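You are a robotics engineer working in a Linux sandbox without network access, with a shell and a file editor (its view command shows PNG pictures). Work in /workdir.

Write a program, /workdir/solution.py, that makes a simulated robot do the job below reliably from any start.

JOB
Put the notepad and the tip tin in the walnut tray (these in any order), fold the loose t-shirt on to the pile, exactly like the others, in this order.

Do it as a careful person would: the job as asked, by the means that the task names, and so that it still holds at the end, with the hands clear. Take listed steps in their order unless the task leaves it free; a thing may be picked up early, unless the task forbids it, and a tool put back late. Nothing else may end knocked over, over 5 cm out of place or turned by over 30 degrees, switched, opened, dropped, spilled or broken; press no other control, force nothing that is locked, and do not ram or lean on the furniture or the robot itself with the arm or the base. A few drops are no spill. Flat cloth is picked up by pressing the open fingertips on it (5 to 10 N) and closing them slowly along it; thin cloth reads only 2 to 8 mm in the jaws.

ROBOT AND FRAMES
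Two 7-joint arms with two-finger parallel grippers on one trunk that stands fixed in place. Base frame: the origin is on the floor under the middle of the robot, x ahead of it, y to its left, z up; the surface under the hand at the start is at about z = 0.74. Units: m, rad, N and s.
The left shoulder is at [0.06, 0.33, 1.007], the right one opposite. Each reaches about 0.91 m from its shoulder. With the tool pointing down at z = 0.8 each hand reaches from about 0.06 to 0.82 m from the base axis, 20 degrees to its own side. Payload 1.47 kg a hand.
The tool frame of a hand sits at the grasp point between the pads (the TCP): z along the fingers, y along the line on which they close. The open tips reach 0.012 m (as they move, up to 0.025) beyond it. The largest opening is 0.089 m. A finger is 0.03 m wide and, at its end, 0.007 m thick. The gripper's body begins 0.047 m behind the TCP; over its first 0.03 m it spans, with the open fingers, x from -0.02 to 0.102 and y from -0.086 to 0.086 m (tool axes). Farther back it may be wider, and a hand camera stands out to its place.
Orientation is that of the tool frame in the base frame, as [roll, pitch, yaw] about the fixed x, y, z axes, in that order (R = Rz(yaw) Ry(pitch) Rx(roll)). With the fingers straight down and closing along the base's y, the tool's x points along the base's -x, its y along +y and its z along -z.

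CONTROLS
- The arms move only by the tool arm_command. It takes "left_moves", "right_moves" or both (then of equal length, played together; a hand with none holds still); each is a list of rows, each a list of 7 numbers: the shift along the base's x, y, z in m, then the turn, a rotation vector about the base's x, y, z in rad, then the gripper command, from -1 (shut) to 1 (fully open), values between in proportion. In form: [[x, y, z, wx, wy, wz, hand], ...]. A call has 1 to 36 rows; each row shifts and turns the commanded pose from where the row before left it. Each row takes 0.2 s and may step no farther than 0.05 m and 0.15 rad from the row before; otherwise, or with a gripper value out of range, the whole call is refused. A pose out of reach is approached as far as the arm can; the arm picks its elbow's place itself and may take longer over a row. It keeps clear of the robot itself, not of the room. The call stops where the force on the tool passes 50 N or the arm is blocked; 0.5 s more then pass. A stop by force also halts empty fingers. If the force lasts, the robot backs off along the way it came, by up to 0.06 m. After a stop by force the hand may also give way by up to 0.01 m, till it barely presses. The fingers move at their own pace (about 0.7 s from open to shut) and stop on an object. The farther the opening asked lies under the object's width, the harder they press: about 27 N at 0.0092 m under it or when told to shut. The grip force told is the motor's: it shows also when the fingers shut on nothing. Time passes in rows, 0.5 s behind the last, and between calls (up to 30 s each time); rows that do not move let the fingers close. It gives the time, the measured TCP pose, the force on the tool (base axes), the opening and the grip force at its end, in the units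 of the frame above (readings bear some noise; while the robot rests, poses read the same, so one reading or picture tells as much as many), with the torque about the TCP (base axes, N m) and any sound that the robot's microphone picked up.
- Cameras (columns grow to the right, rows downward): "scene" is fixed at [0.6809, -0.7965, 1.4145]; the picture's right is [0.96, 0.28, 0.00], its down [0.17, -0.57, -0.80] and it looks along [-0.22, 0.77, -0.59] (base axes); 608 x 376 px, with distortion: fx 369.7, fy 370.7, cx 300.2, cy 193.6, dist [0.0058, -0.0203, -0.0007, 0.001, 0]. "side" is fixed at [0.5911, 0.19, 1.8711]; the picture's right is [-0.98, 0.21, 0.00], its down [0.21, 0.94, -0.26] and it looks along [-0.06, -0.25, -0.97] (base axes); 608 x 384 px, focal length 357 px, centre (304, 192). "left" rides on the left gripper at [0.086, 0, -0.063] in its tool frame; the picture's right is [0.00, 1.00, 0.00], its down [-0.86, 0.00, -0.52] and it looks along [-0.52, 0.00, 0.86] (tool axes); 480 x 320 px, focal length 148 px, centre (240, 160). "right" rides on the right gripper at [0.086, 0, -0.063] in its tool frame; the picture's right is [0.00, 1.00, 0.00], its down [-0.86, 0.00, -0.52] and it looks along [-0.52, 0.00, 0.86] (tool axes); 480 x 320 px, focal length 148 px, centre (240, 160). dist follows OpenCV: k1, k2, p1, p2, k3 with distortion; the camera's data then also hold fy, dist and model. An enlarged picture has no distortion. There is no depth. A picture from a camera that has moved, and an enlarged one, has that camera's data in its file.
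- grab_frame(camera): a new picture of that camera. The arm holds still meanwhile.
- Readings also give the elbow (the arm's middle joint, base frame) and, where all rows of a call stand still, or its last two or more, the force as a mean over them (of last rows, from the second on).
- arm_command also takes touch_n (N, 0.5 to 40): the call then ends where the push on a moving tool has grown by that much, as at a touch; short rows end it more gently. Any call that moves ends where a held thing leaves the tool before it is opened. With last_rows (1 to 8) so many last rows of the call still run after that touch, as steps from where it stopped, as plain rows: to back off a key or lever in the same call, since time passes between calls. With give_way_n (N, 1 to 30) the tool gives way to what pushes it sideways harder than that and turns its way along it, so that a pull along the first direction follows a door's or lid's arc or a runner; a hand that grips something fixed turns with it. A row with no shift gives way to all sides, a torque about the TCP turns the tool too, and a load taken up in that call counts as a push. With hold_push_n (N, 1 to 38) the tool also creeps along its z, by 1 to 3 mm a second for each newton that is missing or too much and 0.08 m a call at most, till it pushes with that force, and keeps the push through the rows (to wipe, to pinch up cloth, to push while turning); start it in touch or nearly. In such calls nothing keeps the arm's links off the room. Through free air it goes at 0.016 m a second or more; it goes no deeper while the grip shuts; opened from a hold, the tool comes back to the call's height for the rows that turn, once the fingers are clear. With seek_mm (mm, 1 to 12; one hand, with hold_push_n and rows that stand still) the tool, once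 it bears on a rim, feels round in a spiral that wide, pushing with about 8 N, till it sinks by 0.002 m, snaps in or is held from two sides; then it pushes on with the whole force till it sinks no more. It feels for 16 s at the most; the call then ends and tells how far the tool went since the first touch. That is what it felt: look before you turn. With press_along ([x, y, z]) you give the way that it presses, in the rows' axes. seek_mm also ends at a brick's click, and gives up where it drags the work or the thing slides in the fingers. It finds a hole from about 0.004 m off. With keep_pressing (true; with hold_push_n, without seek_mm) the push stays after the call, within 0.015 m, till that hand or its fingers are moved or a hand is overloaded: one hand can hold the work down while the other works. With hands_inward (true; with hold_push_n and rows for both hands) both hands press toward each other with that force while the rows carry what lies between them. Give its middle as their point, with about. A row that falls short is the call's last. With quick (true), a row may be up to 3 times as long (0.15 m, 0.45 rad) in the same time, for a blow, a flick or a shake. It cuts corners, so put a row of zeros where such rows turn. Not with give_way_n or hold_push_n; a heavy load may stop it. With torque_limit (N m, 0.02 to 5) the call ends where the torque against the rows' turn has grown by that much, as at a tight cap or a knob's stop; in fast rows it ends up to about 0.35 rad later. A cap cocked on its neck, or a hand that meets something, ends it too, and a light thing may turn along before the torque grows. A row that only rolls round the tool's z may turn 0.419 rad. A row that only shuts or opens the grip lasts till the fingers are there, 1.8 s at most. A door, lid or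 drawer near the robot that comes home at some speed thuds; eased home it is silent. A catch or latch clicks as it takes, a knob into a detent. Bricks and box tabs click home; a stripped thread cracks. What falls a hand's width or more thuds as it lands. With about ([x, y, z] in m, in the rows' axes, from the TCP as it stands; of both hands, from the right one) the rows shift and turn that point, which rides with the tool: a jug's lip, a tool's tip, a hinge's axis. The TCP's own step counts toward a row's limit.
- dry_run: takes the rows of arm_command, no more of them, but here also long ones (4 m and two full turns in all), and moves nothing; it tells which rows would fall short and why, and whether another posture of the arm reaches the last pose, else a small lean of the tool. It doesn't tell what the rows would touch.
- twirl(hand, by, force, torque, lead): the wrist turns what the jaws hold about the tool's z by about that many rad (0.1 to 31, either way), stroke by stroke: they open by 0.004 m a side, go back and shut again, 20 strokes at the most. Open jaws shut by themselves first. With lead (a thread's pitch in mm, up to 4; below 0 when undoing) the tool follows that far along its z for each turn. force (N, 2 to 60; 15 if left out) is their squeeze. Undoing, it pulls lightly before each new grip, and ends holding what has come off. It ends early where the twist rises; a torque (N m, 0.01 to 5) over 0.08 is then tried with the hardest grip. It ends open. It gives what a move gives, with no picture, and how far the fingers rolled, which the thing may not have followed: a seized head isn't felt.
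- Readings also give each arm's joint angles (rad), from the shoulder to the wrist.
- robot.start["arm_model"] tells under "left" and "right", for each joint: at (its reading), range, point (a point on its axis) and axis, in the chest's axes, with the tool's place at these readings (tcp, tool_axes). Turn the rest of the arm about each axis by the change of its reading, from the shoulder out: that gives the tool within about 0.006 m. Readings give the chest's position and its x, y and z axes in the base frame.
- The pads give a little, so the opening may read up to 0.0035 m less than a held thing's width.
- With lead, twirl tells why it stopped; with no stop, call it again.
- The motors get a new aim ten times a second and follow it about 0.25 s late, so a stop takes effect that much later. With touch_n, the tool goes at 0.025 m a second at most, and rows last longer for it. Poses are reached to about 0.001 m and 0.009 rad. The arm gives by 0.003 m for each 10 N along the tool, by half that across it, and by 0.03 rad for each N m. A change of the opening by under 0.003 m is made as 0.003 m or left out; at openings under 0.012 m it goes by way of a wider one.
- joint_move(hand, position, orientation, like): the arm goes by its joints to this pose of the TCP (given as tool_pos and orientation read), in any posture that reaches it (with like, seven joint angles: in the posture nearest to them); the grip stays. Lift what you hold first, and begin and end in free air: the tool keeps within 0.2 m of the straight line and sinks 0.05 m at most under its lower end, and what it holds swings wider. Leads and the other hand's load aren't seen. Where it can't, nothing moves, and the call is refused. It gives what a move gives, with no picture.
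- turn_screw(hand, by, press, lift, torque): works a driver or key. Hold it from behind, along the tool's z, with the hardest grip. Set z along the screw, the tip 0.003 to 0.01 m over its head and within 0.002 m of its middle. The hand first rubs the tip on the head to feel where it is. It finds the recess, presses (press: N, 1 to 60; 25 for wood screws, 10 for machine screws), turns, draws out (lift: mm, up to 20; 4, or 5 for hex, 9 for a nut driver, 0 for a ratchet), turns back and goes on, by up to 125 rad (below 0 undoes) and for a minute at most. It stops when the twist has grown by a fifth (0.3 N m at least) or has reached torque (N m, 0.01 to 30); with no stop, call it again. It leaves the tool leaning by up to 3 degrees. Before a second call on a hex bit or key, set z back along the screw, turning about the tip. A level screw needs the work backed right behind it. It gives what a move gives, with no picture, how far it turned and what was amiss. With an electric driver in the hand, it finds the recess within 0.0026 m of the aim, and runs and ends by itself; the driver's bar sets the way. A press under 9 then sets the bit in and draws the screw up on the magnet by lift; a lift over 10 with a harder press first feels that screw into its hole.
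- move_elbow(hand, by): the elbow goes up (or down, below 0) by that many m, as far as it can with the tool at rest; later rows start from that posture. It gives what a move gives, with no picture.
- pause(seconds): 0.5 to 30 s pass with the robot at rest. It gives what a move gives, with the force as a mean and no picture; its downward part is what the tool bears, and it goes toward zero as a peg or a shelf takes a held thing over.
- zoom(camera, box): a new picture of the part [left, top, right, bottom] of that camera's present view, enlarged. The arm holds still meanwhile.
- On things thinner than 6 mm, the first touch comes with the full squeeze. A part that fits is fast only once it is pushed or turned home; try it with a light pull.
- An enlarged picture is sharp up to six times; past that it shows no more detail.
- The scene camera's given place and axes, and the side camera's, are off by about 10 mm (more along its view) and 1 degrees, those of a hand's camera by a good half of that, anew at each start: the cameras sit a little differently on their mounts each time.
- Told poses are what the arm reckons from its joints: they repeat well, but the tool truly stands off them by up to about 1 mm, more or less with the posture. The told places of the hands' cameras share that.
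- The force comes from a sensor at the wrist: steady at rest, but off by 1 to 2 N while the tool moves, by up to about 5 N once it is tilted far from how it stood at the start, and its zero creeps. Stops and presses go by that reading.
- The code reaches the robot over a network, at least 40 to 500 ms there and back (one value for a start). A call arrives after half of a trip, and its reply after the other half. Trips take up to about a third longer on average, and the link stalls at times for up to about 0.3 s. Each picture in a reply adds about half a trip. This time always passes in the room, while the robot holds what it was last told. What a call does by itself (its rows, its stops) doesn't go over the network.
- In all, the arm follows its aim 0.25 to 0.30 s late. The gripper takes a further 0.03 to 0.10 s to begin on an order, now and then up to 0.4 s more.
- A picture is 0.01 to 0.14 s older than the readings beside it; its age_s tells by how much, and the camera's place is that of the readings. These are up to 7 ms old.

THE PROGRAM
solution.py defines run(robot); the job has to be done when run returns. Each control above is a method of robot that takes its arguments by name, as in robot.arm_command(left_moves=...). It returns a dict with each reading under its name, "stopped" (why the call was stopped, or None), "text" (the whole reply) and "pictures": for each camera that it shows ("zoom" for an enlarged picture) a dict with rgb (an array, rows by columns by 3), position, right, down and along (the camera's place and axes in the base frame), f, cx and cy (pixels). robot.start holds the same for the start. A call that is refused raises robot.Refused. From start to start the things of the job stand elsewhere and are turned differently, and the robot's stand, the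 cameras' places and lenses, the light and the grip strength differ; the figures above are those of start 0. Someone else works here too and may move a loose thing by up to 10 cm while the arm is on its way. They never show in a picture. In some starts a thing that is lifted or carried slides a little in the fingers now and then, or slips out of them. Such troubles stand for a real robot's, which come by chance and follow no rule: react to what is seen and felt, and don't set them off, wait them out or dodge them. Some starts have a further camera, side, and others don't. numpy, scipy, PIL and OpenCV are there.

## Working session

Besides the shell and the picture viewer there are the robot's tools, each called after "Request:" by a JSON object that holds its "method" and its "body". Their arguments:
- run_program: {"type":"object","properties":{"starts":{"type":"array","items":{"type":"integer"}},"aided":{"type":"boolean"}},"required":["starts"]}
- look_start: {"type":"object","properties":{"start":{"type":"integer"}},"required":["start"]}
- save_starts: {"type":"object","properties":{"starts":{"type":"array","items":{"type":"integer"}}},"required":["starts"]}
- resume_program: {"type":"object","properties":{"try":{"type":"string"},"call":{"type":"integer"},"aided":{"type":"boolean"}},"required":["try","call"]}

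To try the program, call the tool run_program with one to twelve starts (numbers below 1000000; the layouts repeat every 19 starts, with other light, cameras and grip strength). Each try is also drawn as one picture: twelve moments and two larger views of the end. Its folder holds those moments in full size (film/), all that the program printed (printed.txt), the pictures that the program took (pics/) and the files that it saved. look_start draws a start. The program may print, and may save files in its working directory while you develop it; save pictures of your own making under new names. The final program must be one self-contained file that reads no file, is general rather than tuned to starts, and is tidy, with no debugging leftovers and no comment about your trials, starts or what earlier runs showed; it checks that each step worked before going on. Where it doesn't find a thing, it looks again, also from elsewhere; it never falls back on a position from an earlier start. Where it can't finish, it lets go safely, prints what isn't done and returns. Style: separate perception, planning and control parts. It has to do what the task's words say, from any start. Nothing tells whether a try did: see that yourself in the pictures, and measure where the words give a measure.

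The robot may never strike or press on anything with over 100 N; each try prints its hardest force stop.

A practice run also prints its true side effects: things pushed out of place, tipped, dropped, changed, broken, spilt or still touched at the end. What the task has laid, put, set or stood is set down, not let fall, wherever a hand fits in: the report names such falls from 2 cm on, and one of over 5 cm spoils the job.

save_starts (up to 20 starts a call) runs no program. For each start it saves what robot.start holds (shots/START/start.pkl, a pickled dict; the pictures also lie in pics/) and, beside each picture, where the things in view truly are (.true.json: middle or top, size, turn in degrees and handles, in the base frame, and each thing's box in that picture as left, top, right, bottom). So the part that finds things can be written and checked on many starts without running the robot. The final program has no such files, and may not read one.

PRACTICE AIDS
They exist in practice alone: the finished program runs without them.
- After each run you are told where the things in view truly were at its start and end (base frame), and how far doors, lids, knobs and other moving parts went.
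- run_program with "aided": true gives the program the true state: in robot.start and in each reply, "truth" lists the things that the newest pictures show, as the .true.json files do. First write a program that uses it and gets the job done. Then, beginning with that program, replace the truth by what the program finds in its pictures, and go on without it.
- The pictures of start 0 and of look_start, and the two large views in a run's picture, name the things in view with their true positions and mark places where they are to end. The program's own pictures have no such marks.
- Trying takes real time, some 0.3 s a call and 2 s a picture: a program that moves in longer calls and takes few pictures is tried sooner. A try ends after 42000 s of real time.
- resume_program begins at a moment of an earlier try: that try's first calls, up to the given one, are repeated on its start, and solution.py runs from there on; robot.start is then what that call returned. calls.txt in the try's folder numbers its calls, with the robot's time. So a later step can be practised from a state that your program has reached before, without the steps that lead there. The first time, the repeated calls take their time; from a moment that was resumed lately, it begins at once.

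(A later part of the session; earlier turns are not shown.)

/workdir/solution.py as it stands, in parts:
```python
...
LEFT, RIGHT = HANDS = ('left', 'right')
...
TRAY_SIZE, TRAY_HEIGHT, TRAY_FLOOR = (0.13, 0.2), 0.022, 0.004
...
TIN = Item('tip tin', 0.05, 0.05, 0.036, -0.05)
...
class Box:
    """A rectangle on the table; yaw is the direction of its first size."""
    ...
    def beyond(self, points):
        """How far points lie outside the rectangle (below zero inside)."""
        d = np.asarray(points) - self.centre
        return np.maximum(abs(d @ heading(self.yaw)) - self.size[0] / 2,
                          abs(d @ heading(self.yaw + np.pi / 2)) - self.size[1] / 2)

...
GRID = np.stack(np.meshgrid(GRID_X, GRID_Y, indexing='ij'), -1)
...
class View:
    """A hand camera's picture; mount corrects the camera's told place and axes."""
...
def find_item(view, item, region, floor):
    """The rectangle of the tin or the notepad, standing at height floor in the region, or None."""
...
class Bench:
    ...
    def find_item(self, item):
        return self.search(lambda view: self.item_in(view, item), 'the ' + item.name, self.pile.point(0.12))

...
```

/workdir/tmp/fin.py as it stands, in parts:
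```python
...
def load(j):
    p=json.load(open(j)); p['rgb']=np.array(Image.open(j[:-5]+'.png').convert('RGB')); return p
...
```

View /workdir/runs/032_start1009/film.png

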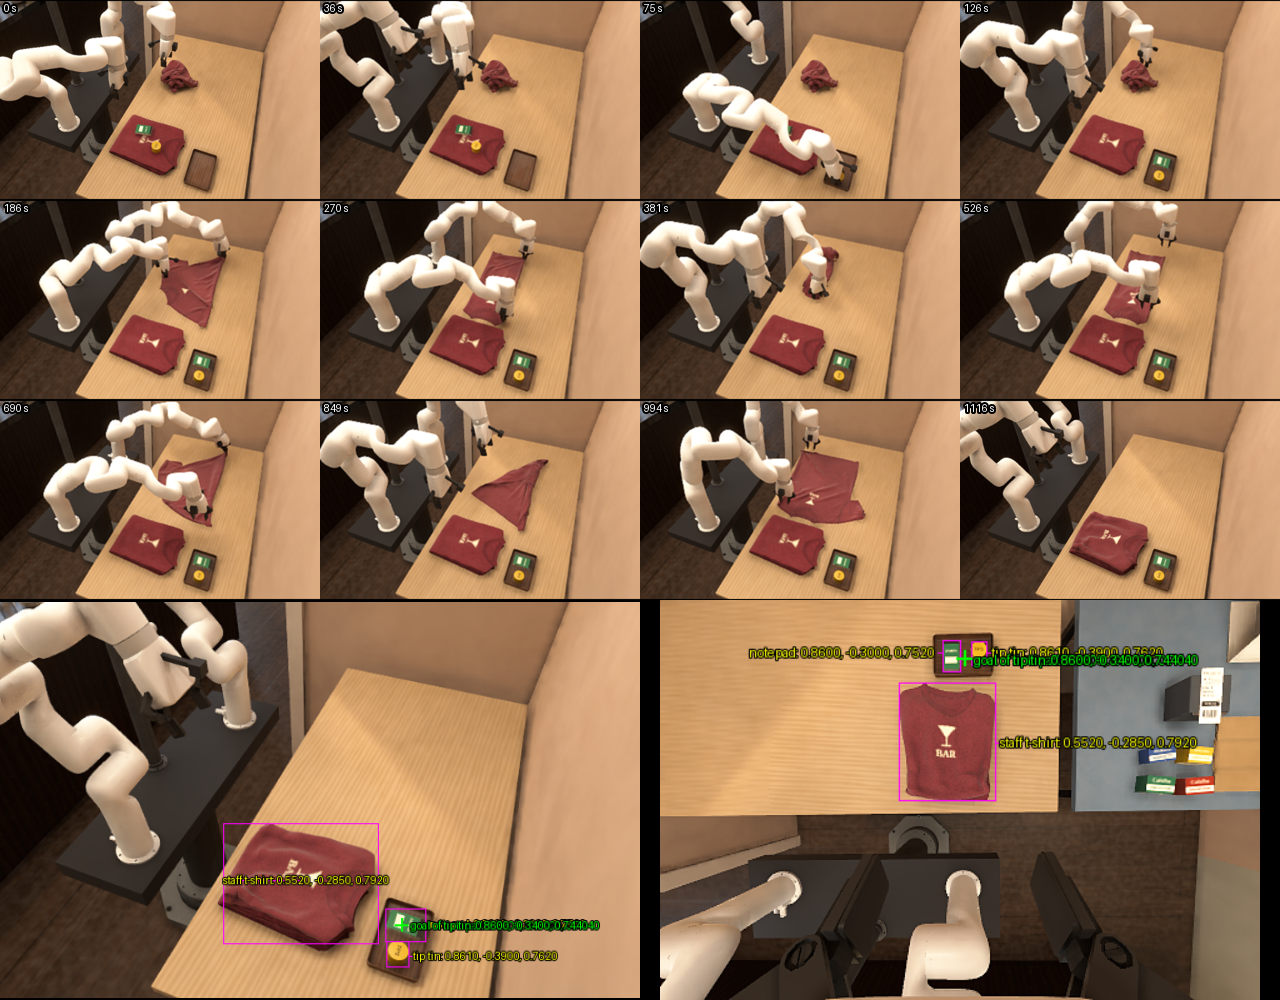

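```bash
cd /workdir; sed -n 30,82p runs/032_start1003/calls.txt | tr '\n' ';'; echo; ls runs/032_start1003/pics | grep png | sort -n | sed -n 14,40p | tr '\n' ' '; python3 - <<'EOF'
import glob,os,cv2,numpy as np
fs=sorted(glob.glob('/workdir/runs/032_start1003/pics/*.png'),key=lambda s:int(os.path.basename(s).split('_')[0]))
fs=[f for f in fs if 45<int(os.path.basename(f).split('_')[0])<105][:20]
t=[]
for f in fs:
    im=cv2.resize(cv2.imread(f),(360,240)); cv2.putText(im,os.path.basename(f),(4,16),0,0.5,(255,0,0),2); t.append(im)
while len(t)%4: t.append(t[0]*0)
cv2.imwrite('/workdir/tmp/a.png',np.vstack([np.hstack(t[k:k+4]) for k in range(0,len(t),4)]))
EOF
```

```text
30 37.5 s zoom;31 37.7 s grab_frame;32 38.9 s arm_command;33 39.0 s zoom;34 40.8 s arm_command;35 40.9 s zoom;36 42.9 s arm_command;37 43.0 s zoom;38 44.3 s arm_command;39 48.4 s arm_command;40 50.7 s arm_command;41 51.5 s arm_command;42 51.6 s grab_frame;43 53.6 s arm_command;44 57.7 s arm_command;45 59.7 s arm_command;46 62.0 s arm_command;47 62.1 s zoom;48 63.0 s arm_command;49 63.2 s zoom;50 64.1 s arm_command;51 64.3 s zoom;52 66.1 s arm_command;53 66.2 s zoom;54 67.5 s arm_command;55 67.6 s zoom;56 69.8 s arm_command;57 72.6 s arm_command;58 74.5 s arm_command;59 76.5 s arm_command;60 78.3 s joint_move;61 80.4 s arm_command;62 80.5 s zoom;63 82.3 s arm_command;64 82.5 s zoom;65 83.8 s arm_command;66 83.9 s zoom;67 86.0 s arm_command;68 88.7 s arm_command;69 90.3 s arm_command;70 91.2 s arm_command;71 91.3 s grab_frame;72 93.7 s arm_command;73 98.0 s arm_command;74 99.8 s arm_command;75 101.2 s arm_command;76 101.3 s zoom;77 103.1 s arm_command;78 103.2 s zoom;79 104.4 s arm_command;80 104.5 s zoom;81 106.2 s arm_command;82 106.3 s zoom;
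026_zoom.png 028_zoom.png 030_zoom.png 033_left.png 035_zoom.png 036_left.png 038_zoom.png 041_zoom.png 043_zoom.png 049_left.png 056_zoom.png 058_zoom.png 060_zoom.png 063_zoom.png 065_zoom.png 074_zoom.png 076_zoom.png 079_zoom.png 085_left.png 091_zoom.png 093_zoom.png 096_zoom.png 098_zoom.png 103_zoom.png 105_zoom.png 119_zoom.png 133_zoom.png 
```

View /workdir/tmp/a.png

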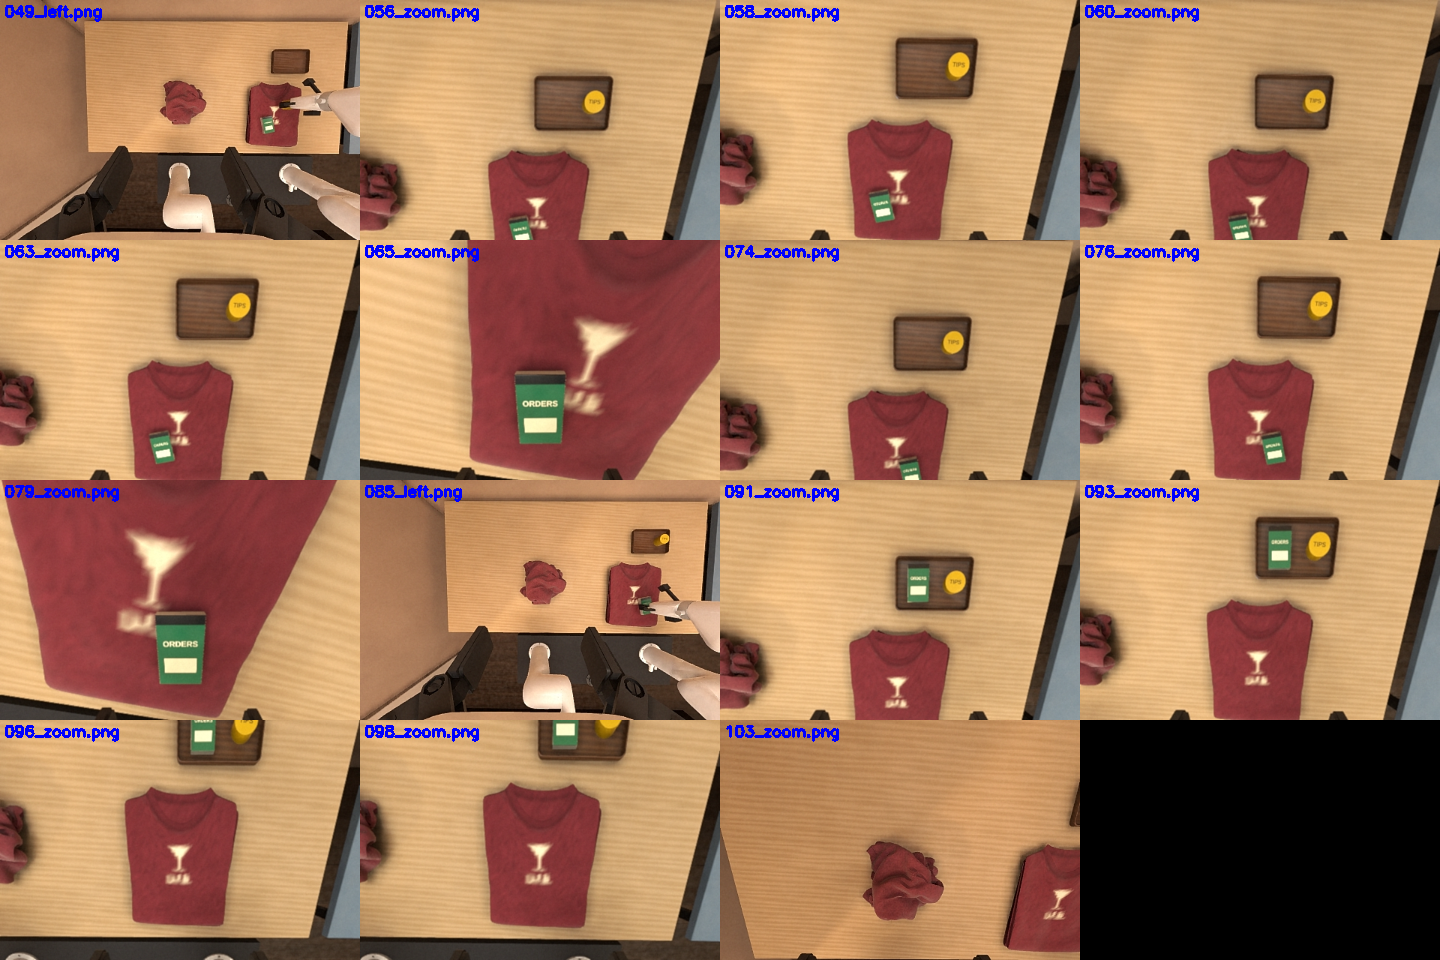

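View /workdir/runs/032_start1001/film.png

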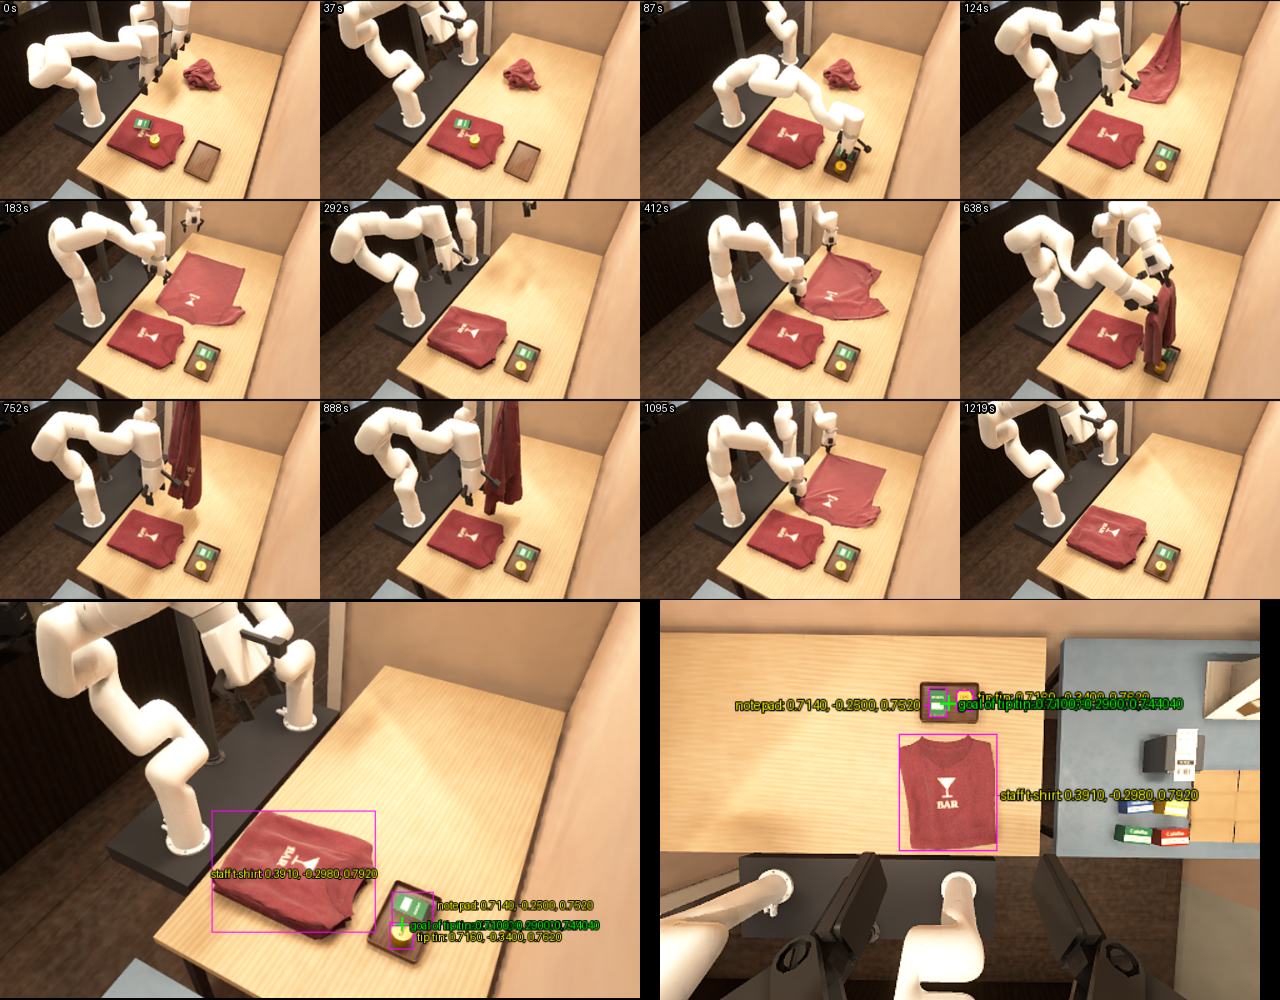

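Request:
{"method": "run_program", "body": {"starts": [1012,1013,1014,1015,1016,1017,1018], "aided": false}}

```text
start 1012: the program ran to its end; ended at 404 s after 185 calls; force stops 0; side effects: none; picture: runs/033_start1012/film.png
truly, at the start (base frame, m): notepad middle [0.337, -0.218, 0.787], turned -77.0 degrees; walnut tray top [0.71, -0.29, 0.744], turned -90.0 degrees; tip tin middle [0.447, -0.299, 0.797], turned -91.0 degrees; staff t-shirt middle [0.451, 0.335, 0.784], its own corners (two of the hem, then the upper outer ends) [[0.434, 0.267, 0.741], [0.514, 0.461, 0.748], [0.528, 0.36, 0.741], [0.503, 0.329, 0.741]], the middle of its top edge [0.545, 0.37, 0.741], 14% lying open; folded red t-shirt middle [0.397, -0.263, 0.769], turned -89.0 degrees; folded red t-shirt middle [0.403, -0.271, 0.749], turned -92.0 degrees
truly, at the end (base frame, m): notepad middle [0.714, -0.25, 0.752], turned -90.0 degrees; walnut tray top [0.71, -0.29, 0.744], turned -90.0 degrees; tip tin middle [0.717, -0.339, 0.762], turned -90.0 degrees; staff t-shirt middle [0.378, -0.264, 0.792], its own corners (two of the hem, then the upper outer ends) [[0.522, -0.207, 0.787], [0.531, -0.327, 0.788], [0.445, -0.267, 0.789], [0.461, -0.314, 0.795]], the middle of its top edge [0.56, -0.255, 0.781], 28% lying open
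Done.

start 1013: the program ran to its end; ended at 1175 s after 533 calls; force stops 0; side effects: none; picture: runs/033_start1013/film.png
truly, at the start (base frame, m): notepad middle [0.454, -0.247, 0.787], turned -74.0 degrees; walnut tray top [0.81, -0.39, 0.744], turned -90.0 degrees; tip tin middle [0.567, -0.323, 0.797], turned -88.0 degrees; staff t-shirt middle [0.59, 0.159, 0.784], its own corners (two of the hem, then the upper outer ends) [[0.595, 0.089, 0.741], [0.613, 0.298, 0.748], [0.657, 0.205, 0.741], [0.642, 0.168, 0.741]], the middle of its top edge [0.67, 0.22, 0.741], 14% lying open; folded red t-shirt middle [0.515, -0.289, 0.769], turned -87.0 degrees; folded red t-shirt middle [0.52, -0.294, 0.749], turned -89.0 degrees
truly, at the end (base frame, m): notepad middle [0.813, -0.349, 0.752], turned -90.0 degrees; walnut tray top [0.81, -0.39, 0.744], turned -90.0 degrees; tip tin middle [0.813, -0.438, 0.762], turned -88.0 degrees; staff t-shirt middle [0.501, -0.29, 0.793], its own corners (two of the hem, then the upper outer ends) [[0.649, -0.224, 0.787], [0.662, -0.354, 0.788], [0.581, -0.329, 0.803], [0.594, -0.294, 0.795]], the middle of its top edge [0.675, -0.273, 0.781], 28% lying open
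t-shirt: on the pile it sticks out at a side
t-shirt: it does not lie flat
t-shirt: it does not lie flat
t-shirt: on the pile it reaches over the pile
Done.

start 1014: the program ran to its end; ended at 360 s after 168 calls; force stops 0; side effects: none; picture: runs/033_start1014/film.png
truly, at the start (base frame, m): notepad middle [0.454, -0.162, 0.787], turned -74.0 degrees; walnut tray top [0.81, -0.29, 0.744], turned -90.0 degrees; tip tin middle [0.566, -0.238, 0.797], turned -88.0 degrees; staff t-shirt middle [0.454, 0.269, 0.784], its own corners (two of the hem, then the upper outer ends) [[0.465, 0.201, 0.741], [0.464, 0.41, 0.748], [0.516, 0.322, 0.741], [0.505, 0.284, 0.741]], the middle of its top edge [0.527, 0.338, 0.741], 14% lying open; folded red t-shirt middle [0.515, -0.204, 0.769], turned -87.0 degrees; folded red t-shirt middle [0.52, -0.209, 0.749], turned -89.0 degrees
truly, at the end (base frame, m): notepad middle [0.814, -0.25, 0.752], turned -90.0 degrees; walnut tray top [0.81, -0.29, 0.744], turned -90.0 degrees; tip tin middle [0.813, -0.339, 0.762], turned -88.0 degrees; staff t-shirt middle [0.499, -0.209, 0.792], its own corners (two of the hem, then the upper outer ends) [[0.638, -0.141, 0.791], [0.662, -0.275, 0.781], [0.581, -0.238, 0.787], [0.597, -0.213, 0.797]], the middle of its top edge [0.677, -0.196, 0.781], 29% lying open
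Done.

start 1015: the program ran to its end; ended at 983 s after 458 calls; force stops 0; side effects: none; picture: runs/033_start1015/film.png
truly, at the start (base frame, m): notepad middle [0.553, -0.123, 0.787], turned -78.0 degrees; walnut tray top [0.91, -0.19, 0.744], turned -90.0 degrees; tip tin middle [0.661, -0.206, 0.797], turned -92.0 degrees; staff t-shirt middle [0.601, 0.444, 0.784], its own corners (two of the hem, then the upper outer ends) [[0.621, 0.378, 0.741], [0.59, 0.585, 0.748], [0.654, 0.505, 0.741], [0.649, 0.466, 0.741]], the middle of its top edge [0.663, 0.523, 0.741], 14% lying open; decaf box middle [0.47, -0.83, 0.761], turned -95.0 degrees; biscuit box middle [0.57, -0.835, 0.759], turned -83.0 degrees; coffee box middle [0.465, -0.955, 0.761], turned -86.0 degrees; tea box middle [0.565, -0.955, 0.76], turned -96.0 degrees
truly, at the end (base frame, m): notepad middle [0.907, -0.151, 0.752], turned -89.0 degrees; walnut tray top [0.91, -0.19, 0.744], turned -90.0 degrees; tip tin middle [0.91, -0.241, 0.762], turned -92.0 degrees; staff t-shirt middle [0.606, -0.17, 0.793], its own corners (two of the hem, then the upper outer ends) [[0.736, -0.128, 0.789], [0.754, -0.231, 0.782], [0.702, -0.166, 0.788], [0.706, -0.181, 0.8]], the middle of its top edge [0.791, -0.154, 0.781], 29% lying open
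notepad: the arm does not get to the tray
t-shirt: on the pile it is too wide
t-shirt: the second tuck spoilt it
t-shirt: the second tuck spoilt it
Done.

start 1016: the program ran to its end; ended at 1503 s after 626 calls; force stops 0; side effects: none; picture: runs/033_start1016/film.png
truly, at the start (base frame, m): notepad middle [0.387, -0.168, 0.787], turned -75.0 degrees; walnut tray top [0.76, -0.24, 0.744], turned -90.0 degrees; tip tin middle [0.498, -0.246, 0.797], turned -89.0 degrees; staff t-shirt middle [0.471, 0.375, 0.784], its own corners (two of the hem, then the upper outer ends) [[0.462, 0.306, 0.741], [0.52, 0.507, 0.748], [0.545, 0.408, 0.741], [0.524, 0.374, 0.741]], the middle of its top edge [0.561, 0.42, 0.741], 14% lying open; folded red t-shirt middle [0.448, -0.211, 0.769], turned -88.0 degrees; folded red t-shirt middle [0.453, -0.217, 0.749], turned -90.0 degrees; walnut tray middle [0.76, -0.24, 0.751], turned -90.0 degrees
truly, at the end (base frame, m): notepad middle [0.763, -0.202, 0.752], turned -90.0 degrees; walnut tray top [0.76, -0.24, 0.744], turned -90.0 degrees; tip tin middle [0.748, -0.292, 0.762], turned -104.0 degrees; staff t-shirt middle [0.428, -0.214, 0.792], its own corners (two of the hem, then the upper outer ends) [[0.547, -0.158, 0.786], [0.581, -0.332, 0.781], [0.491, -0.246, 0.784], [0.516, -0.226, 0.786]], the middle of its top edge [0.608, -0.215, 0.781], 29% lying open
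t-shirt: on the pile it hides its print, has its collar crumpled, is pleated
t-shirt: it does not lie flat
t-shirt: it did not open out face up
t-shirt: it does not lie flat
t-shirt: it is not held by a hem corner
t-shirt: on the pile it reaches over the pile, is too wide
Done.

start 1017: the program ran to its end; ended at 294 s after 168 calls; force stops 0; side effects: none; picture: runs/033_start1017/film.png
truly, at the start (base frame, m): notepad middle [0.397, -0.263, 0.787], turned -77.0 degrees; walnut tray top [0.76, -0.39, 0.744], turned -90.0 degrees; tip tin middle [0.506, -0.344, 0.797], turned -91.0 degrees; staff t-shirt middle [0.455, 0.106, 0.784], its own corners (two of the hem, then the upper outer ends) [[0.468, 0.038, 0.741], [0.458, 0.248, 0.748], [0.514, 0.162, 0.741], [0.505, 0.123, 0.741]], the middle of its top edge [0.525, 0.178, 0.741], 14% lying open; folded red t-shirt middle [0.457, -0.308, 0.769], turned -89.0 degrees; folded red t-shirt middle [0.463, -0.316, 0.749], turned -92.0 degrees; walnut tray middle [0.76, -0.39, 0.751], turned -90.0 degrees
truly, at the end (base frame, m): notepad middle [0.762, -0.351, 0.752], turned -90.0 degrees; walnut tray top [0.76, -0.39, 0.744], turned -90.0 degrees; tip tin middle [0.766, -0.442, 0.762], turned -91.0 degrees; staff t-shirt middle [0.441, -0.31, 0.792], its own corners (two of the hem, then the upper outer ends) [[0.58, -0.26, 0.789], [0.599, -0.375, 0.785], [0.515, -0.325, 0.785], [0.543, -0.318, 0.795]], the middle of its top edge [0.623, -0.302, 0.781], 29% lying open
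Done.

start 1018: the program ran to its end; ended at 640 s after 314 calls; force stops 0; side effects: none; picture: runs/033_start1018/film.png
truly, at the start (base frame, m): notepad middle [0.396, -0.236, 0.787], turned -71.0 degrees; walnut tray top [0.76, -0.34, 0.744], turned -90.0 degrees; tip tin middle [0.513, -0.306, 0.797], turned -85.0 degrees; staff t-shirt middle [0.5, 0.273, 0.784], its own corners (two of the hem, then the upper outer ends) [[0.494, 0.204, 0.741], [0.545, 0.407, 0.748], [0.573, 0.309, 0.741], [0.553, 0.275, 0.741]], the middle of its top edge [0.588, 0.322, 0.741], 14% lying open; folded red t-shirt middle [0.46, -0.275, 0.769], turned -84.0 degrees; folded red t-shirt middle [0.464, -0.276, 0.749], turned -86.0 degrees
truly, at the end (base frame, m): notepad middle [0.761, -0.299, 0.752], turned -90.0 degrees; walnut tray top [0.76, -0.34, 0.744], turned -90.0 degrees; tip tin middle [0.767, -0.39, 0.762], turned -85.0 degrees; staff t-shirt middle [0.44, -0.275, 0.791], its own corners (two of the hem, then the upper outer ends) [[0.579, -0.195, 0.787], [0.609, -0.343, 0.784], [0.493, -0.272, 0.784], [0.54, -0.309, 0.8]], the middle of its top edge [0.62, -0.25, 0.781], 28% lying open
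t-shirt: on the pile it is pleated
t-shirt: it is not held by a hem corner
Done.
```

```bash
cd /workdir; cmp solution.py tmp/final032/solution.py && echo same; python3 tmp/fin.py 033
```

```text
same
1012 3 pile [0.353 0.282] now [0.367 0.288] edges near/right [ 0.008 -0.002] far/left [0.005 0.008] bulge 0.004 collar mid 0.009 turn -0.1 pleat 0.025 | worst is pleated 0.63
1013 7 pile [0.359 0.287] now [0.371 0.301] edges near/right [0.008 0.001] far/left [0.003 0.012] bulge 0.004 collar mid 0.011 turn -1.0 pleat 0.013 | worst is off the middle 0.91
1014 3 pile [0.346 0.277] now [0.36  0.287] edges near/right [0.01  0.008] far/left [0.005 0.003] bulge 0.003 collar mid -0.001 turn -1.4 pleat 0.012 | worst reaches over the pile 0.47
1015 5 pile [0.355 0.284] now [0.379 0.306] edges near/right [0.004 0.004] far/left [0.02  0.018] bulge 0.006 collar mid 0.019 turn 6.0 pleat 0.009 | worst is askew 0.94
1016 7 pile [0.352 0.281] now [0.365 0.293] edges near/right [0.009 0.006] far/left [0.005 0.006] bulge 0.003 collar mid -0.009 turn -1.8 pleat 0.027 | worst is pleated 0.69
1017 3 pile [0.354 0.282] now [0.369 0.308] edges near/right [0.006 0.01 ] far/left [0.009 0.016] bulge 0.002 collar mid 0.004 turn 1.4 pleat 0.029 | worst is too wide 1.00
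1018 5 pile [0.352 0.283] now [0.366 0.295] edges near/right [ 0.008 -0.006] far/left [0.006 0.018] bulge 0.004 collar mid 0.009 turn 0.9 pleat 0.020 | worst reaches over the pile 0.81
```

View /workdir/tmp/a.png

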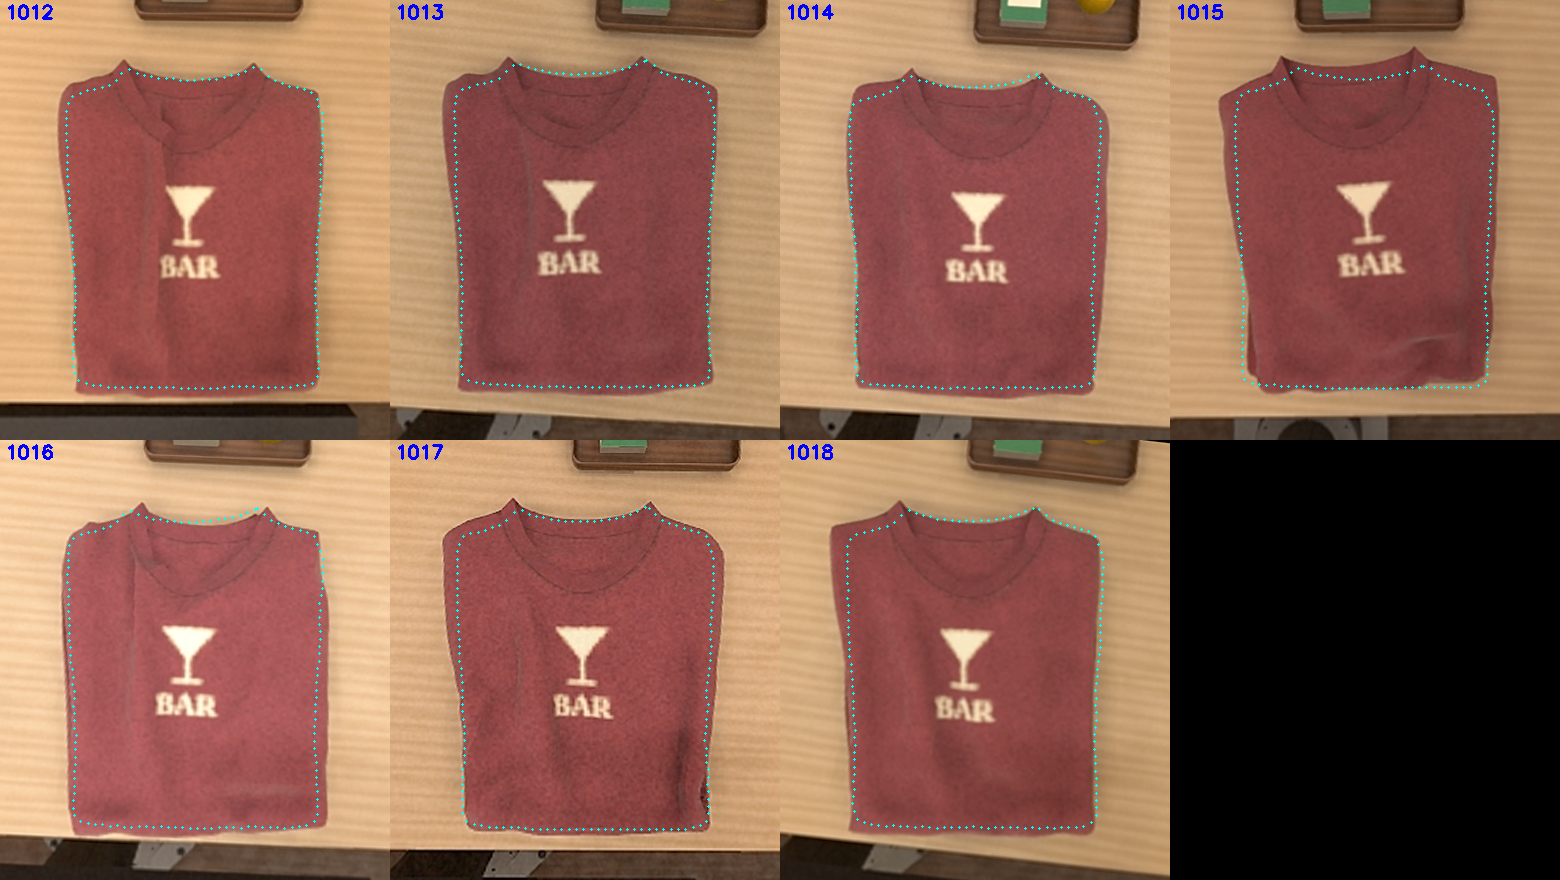

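```bash
cd /workdir; python3 - <<'EOF'
import glob,os,cv2,numpy as np
t=[]
for d in ['033_start1012','033_start1015','033_start1016','033_start1017','032_start1009','032_start1006','032_start1005','033_start1014']:
    f=sorted(glob.glob(f'/workdir/runs/{d}/film/*.png'))[-1]; im=cv2.imread(f); 
    b,g,r=[im[...,k].astype(float)+6 for k in range(3)]
    m=((r-g)/(r+g)-(g-b)/(g+b)>0.15)&(r>60)
    n,l,s,c=cv2.connectedComponentsWithStats(cv2.morphologyEx(m.astype('u1'),cv2.MORPH_OPEN,np.ones((5,5)))); k=1+np.argmax(s[1:,4]); x,y=c[k].astype(int)
    w=int(s[k,2]*0.75); pad=cv2.copyMakeBorder(im,200,200,200,200,0)
    cr=cv2.resize(pad[y+200-int(w*.75):y+200+int(w*.75),x+200-w:x+200+w],(520,390),interpolation=cv2.INTER_CUBIC)
    cv2.putText(cr,d[-4:],(4,18),0,0.6,(255,0,0),2); t.append(cr)
f=sorted(glob.glob('/workdir/runs/033_start1012/film/*.png'))[6]; im=cv2.imread(f); print(im.shape)
t.append(cv2.resize(im,(520,390)))
cv2.imwrite('/workdir/tmp/a.png',np.vstack([np.hstack(t[k:k+3]) for k in range(0,9,3)]))
EOF
```

```text
(400, 640, 3)
```

View /workdir/tmp/a.png

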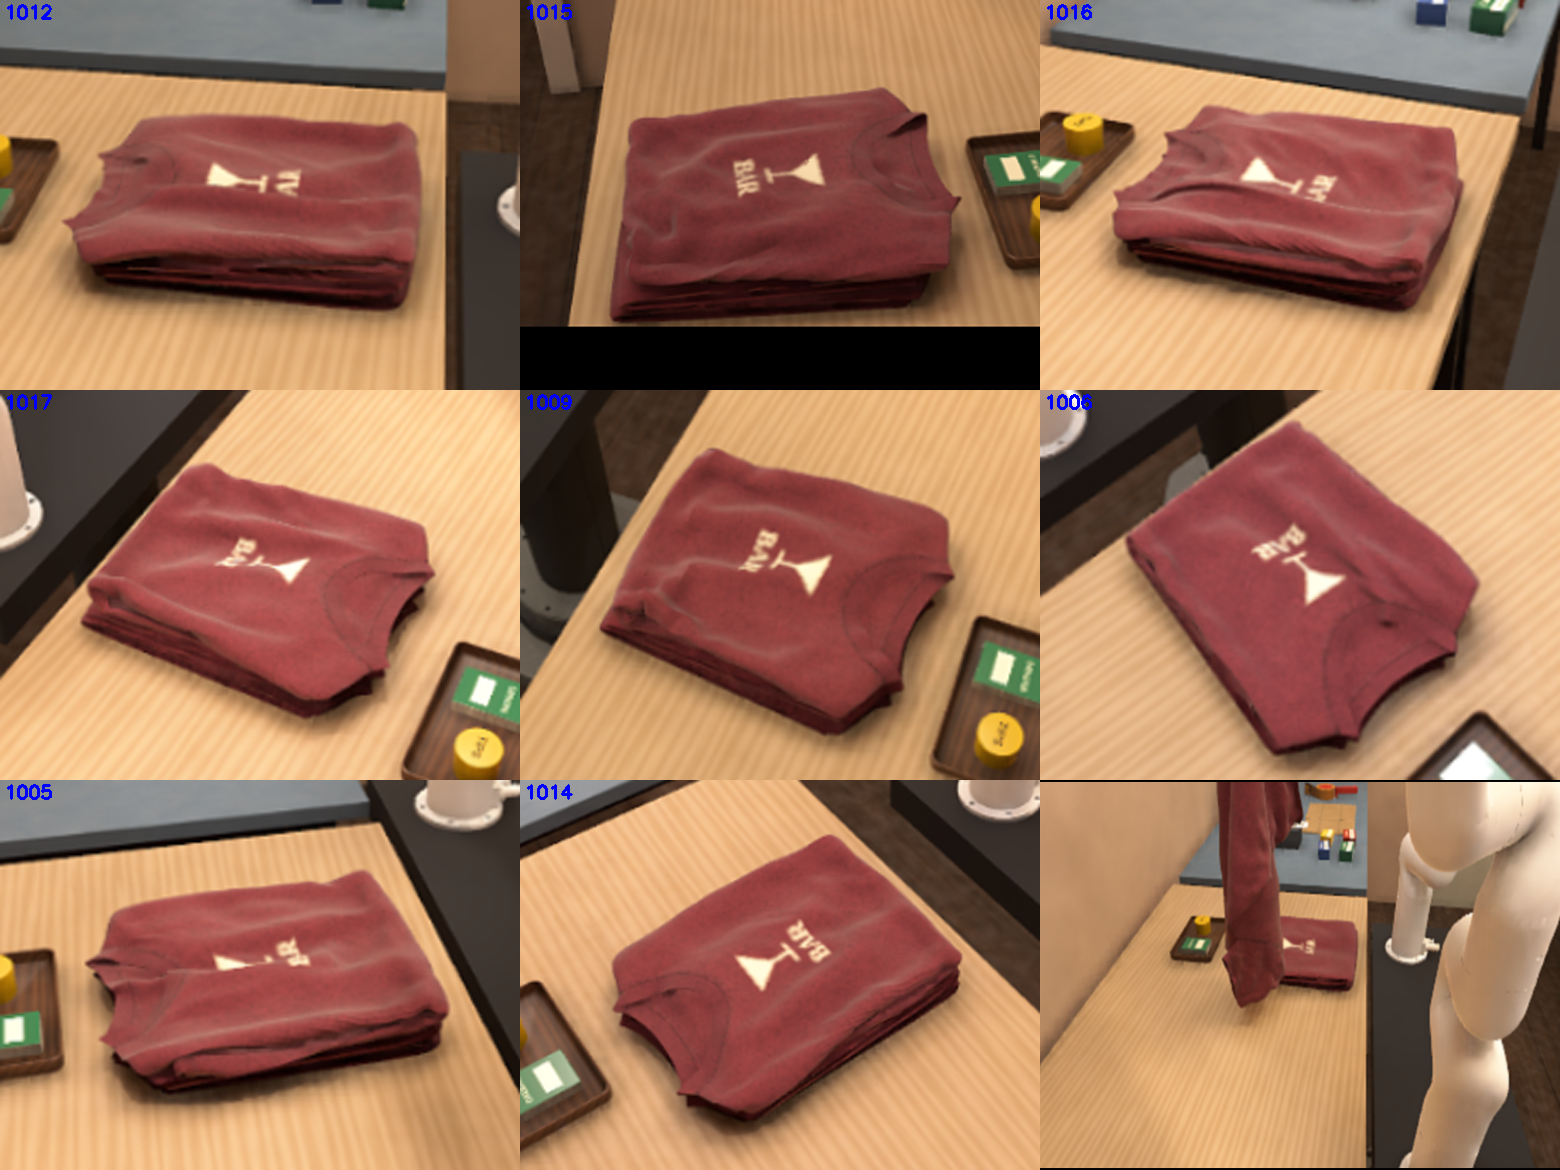

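View /workdir/runs/033_start1016/film.png

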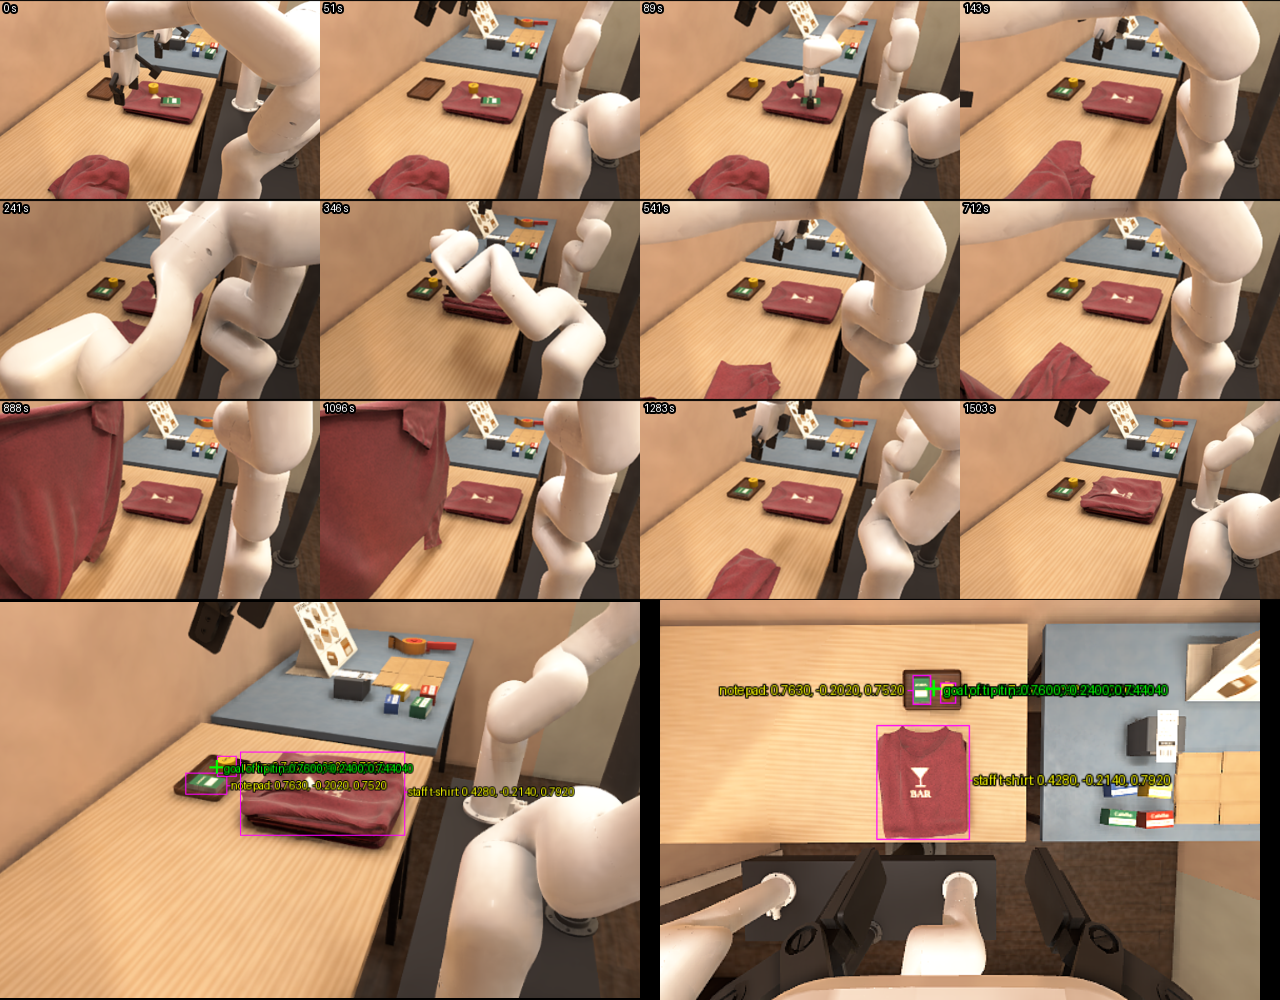

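```bash
cd /workdir; python3 - <<'EOF'
import glob,json,os
from PIL import Image
exec(open('/workdir/solution.py').read())
d='/workdir/runs/033_start1016'
js=sorted(glob.glob(d+'/pics/*_zoom.json'),key=lambda s:int(os.path.basename(s).split('_')[0]))
tray=Box(np.array([0.76,-0.24]),TRAY_SIZE,0)
for j in js:
    p=json.load(open(j))
    if abs(p['position'][2]-1.26)>0.004 or p['position'][1]>-0.1: continue
    p['rgb']=np.array(Image.open(j[:-5]+'.png').convert('RGB'))
    b=find_item(View(RIGHT,p,np.zeros(6)),TIN,tray.beyond(GRID)<0.05,0.744)
    if b: print(os.path.basename(j),np.round(p['position'],2),b.centre.round(3))
EOF
grep -c "" solution.py; grep -nE "open\(|pickle|truth|trace|DEV|import os|sleep" solution.py; cmp solution.py runs/033_start1018/solution.py && cmp solution.py runs/032_start1000/solution.py && echo "same file as both runs"; cat runs/03[23]_start*/printed.txt | sort | uniq -c | sort -rn
```

```text
058_zoom.json [ 0.65 -0.21  1.26] [ 0.742 -0.291]
061_zoom.json [ 0.57 -0.21  1.26] [ 0.739 -0.291]
063_zoom.json [ 0.65 -0.21  1.26] [ 0.741 -0.292]
065_zoom.json [ 0.57 -0.21  1.26] [ 0.74  -0.291]
081_zoom.json [ 0.65 -0.21  1.26] [ 0.74  -0.291]
083_zoom.json [ 0.57 -0.21  1.26] [ 0.74  -0.291]
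680_zoom.json [ 0.65 -0.21  1.26] [ 0.74  -0.291]
682_zoom.json [ 0.57 -0.21  1.26] [ 0.74 -0.29]
684_zoom.json [ 0.65 -0.21  1.26] [ 0.741 -0.291]
686_zoom.json [ 0.58 -0.21  1.26] [ 0.74 -0.29]
1610
same file as both runs
     19 Done.
      8 t-shirt: it does not lie flat
      4 t-shirt: it is not held by a hem corner
      3 t-shirt: on the pile it is too wide
      2 t-shirt: the second tuck spoilt it
      2 t-shirt: on the pile it hides its print, has its collar crumpled, is pleated
      1 t-shirt: on the pile it sticks out at a side
      1 t-shirt: on the pile it reaches over the pile, is too wide
      1 t-shirt: on the pile it reaches over the pile
      1 t-shirt: on the pile it is pleated
      1 t-shirt: on the pile it hides its print, is pleated
      1 t-shirt: it did not open out face up
      1 notepad: the arm does not get to the tray
      1 notepad: it is not in the fingers
```

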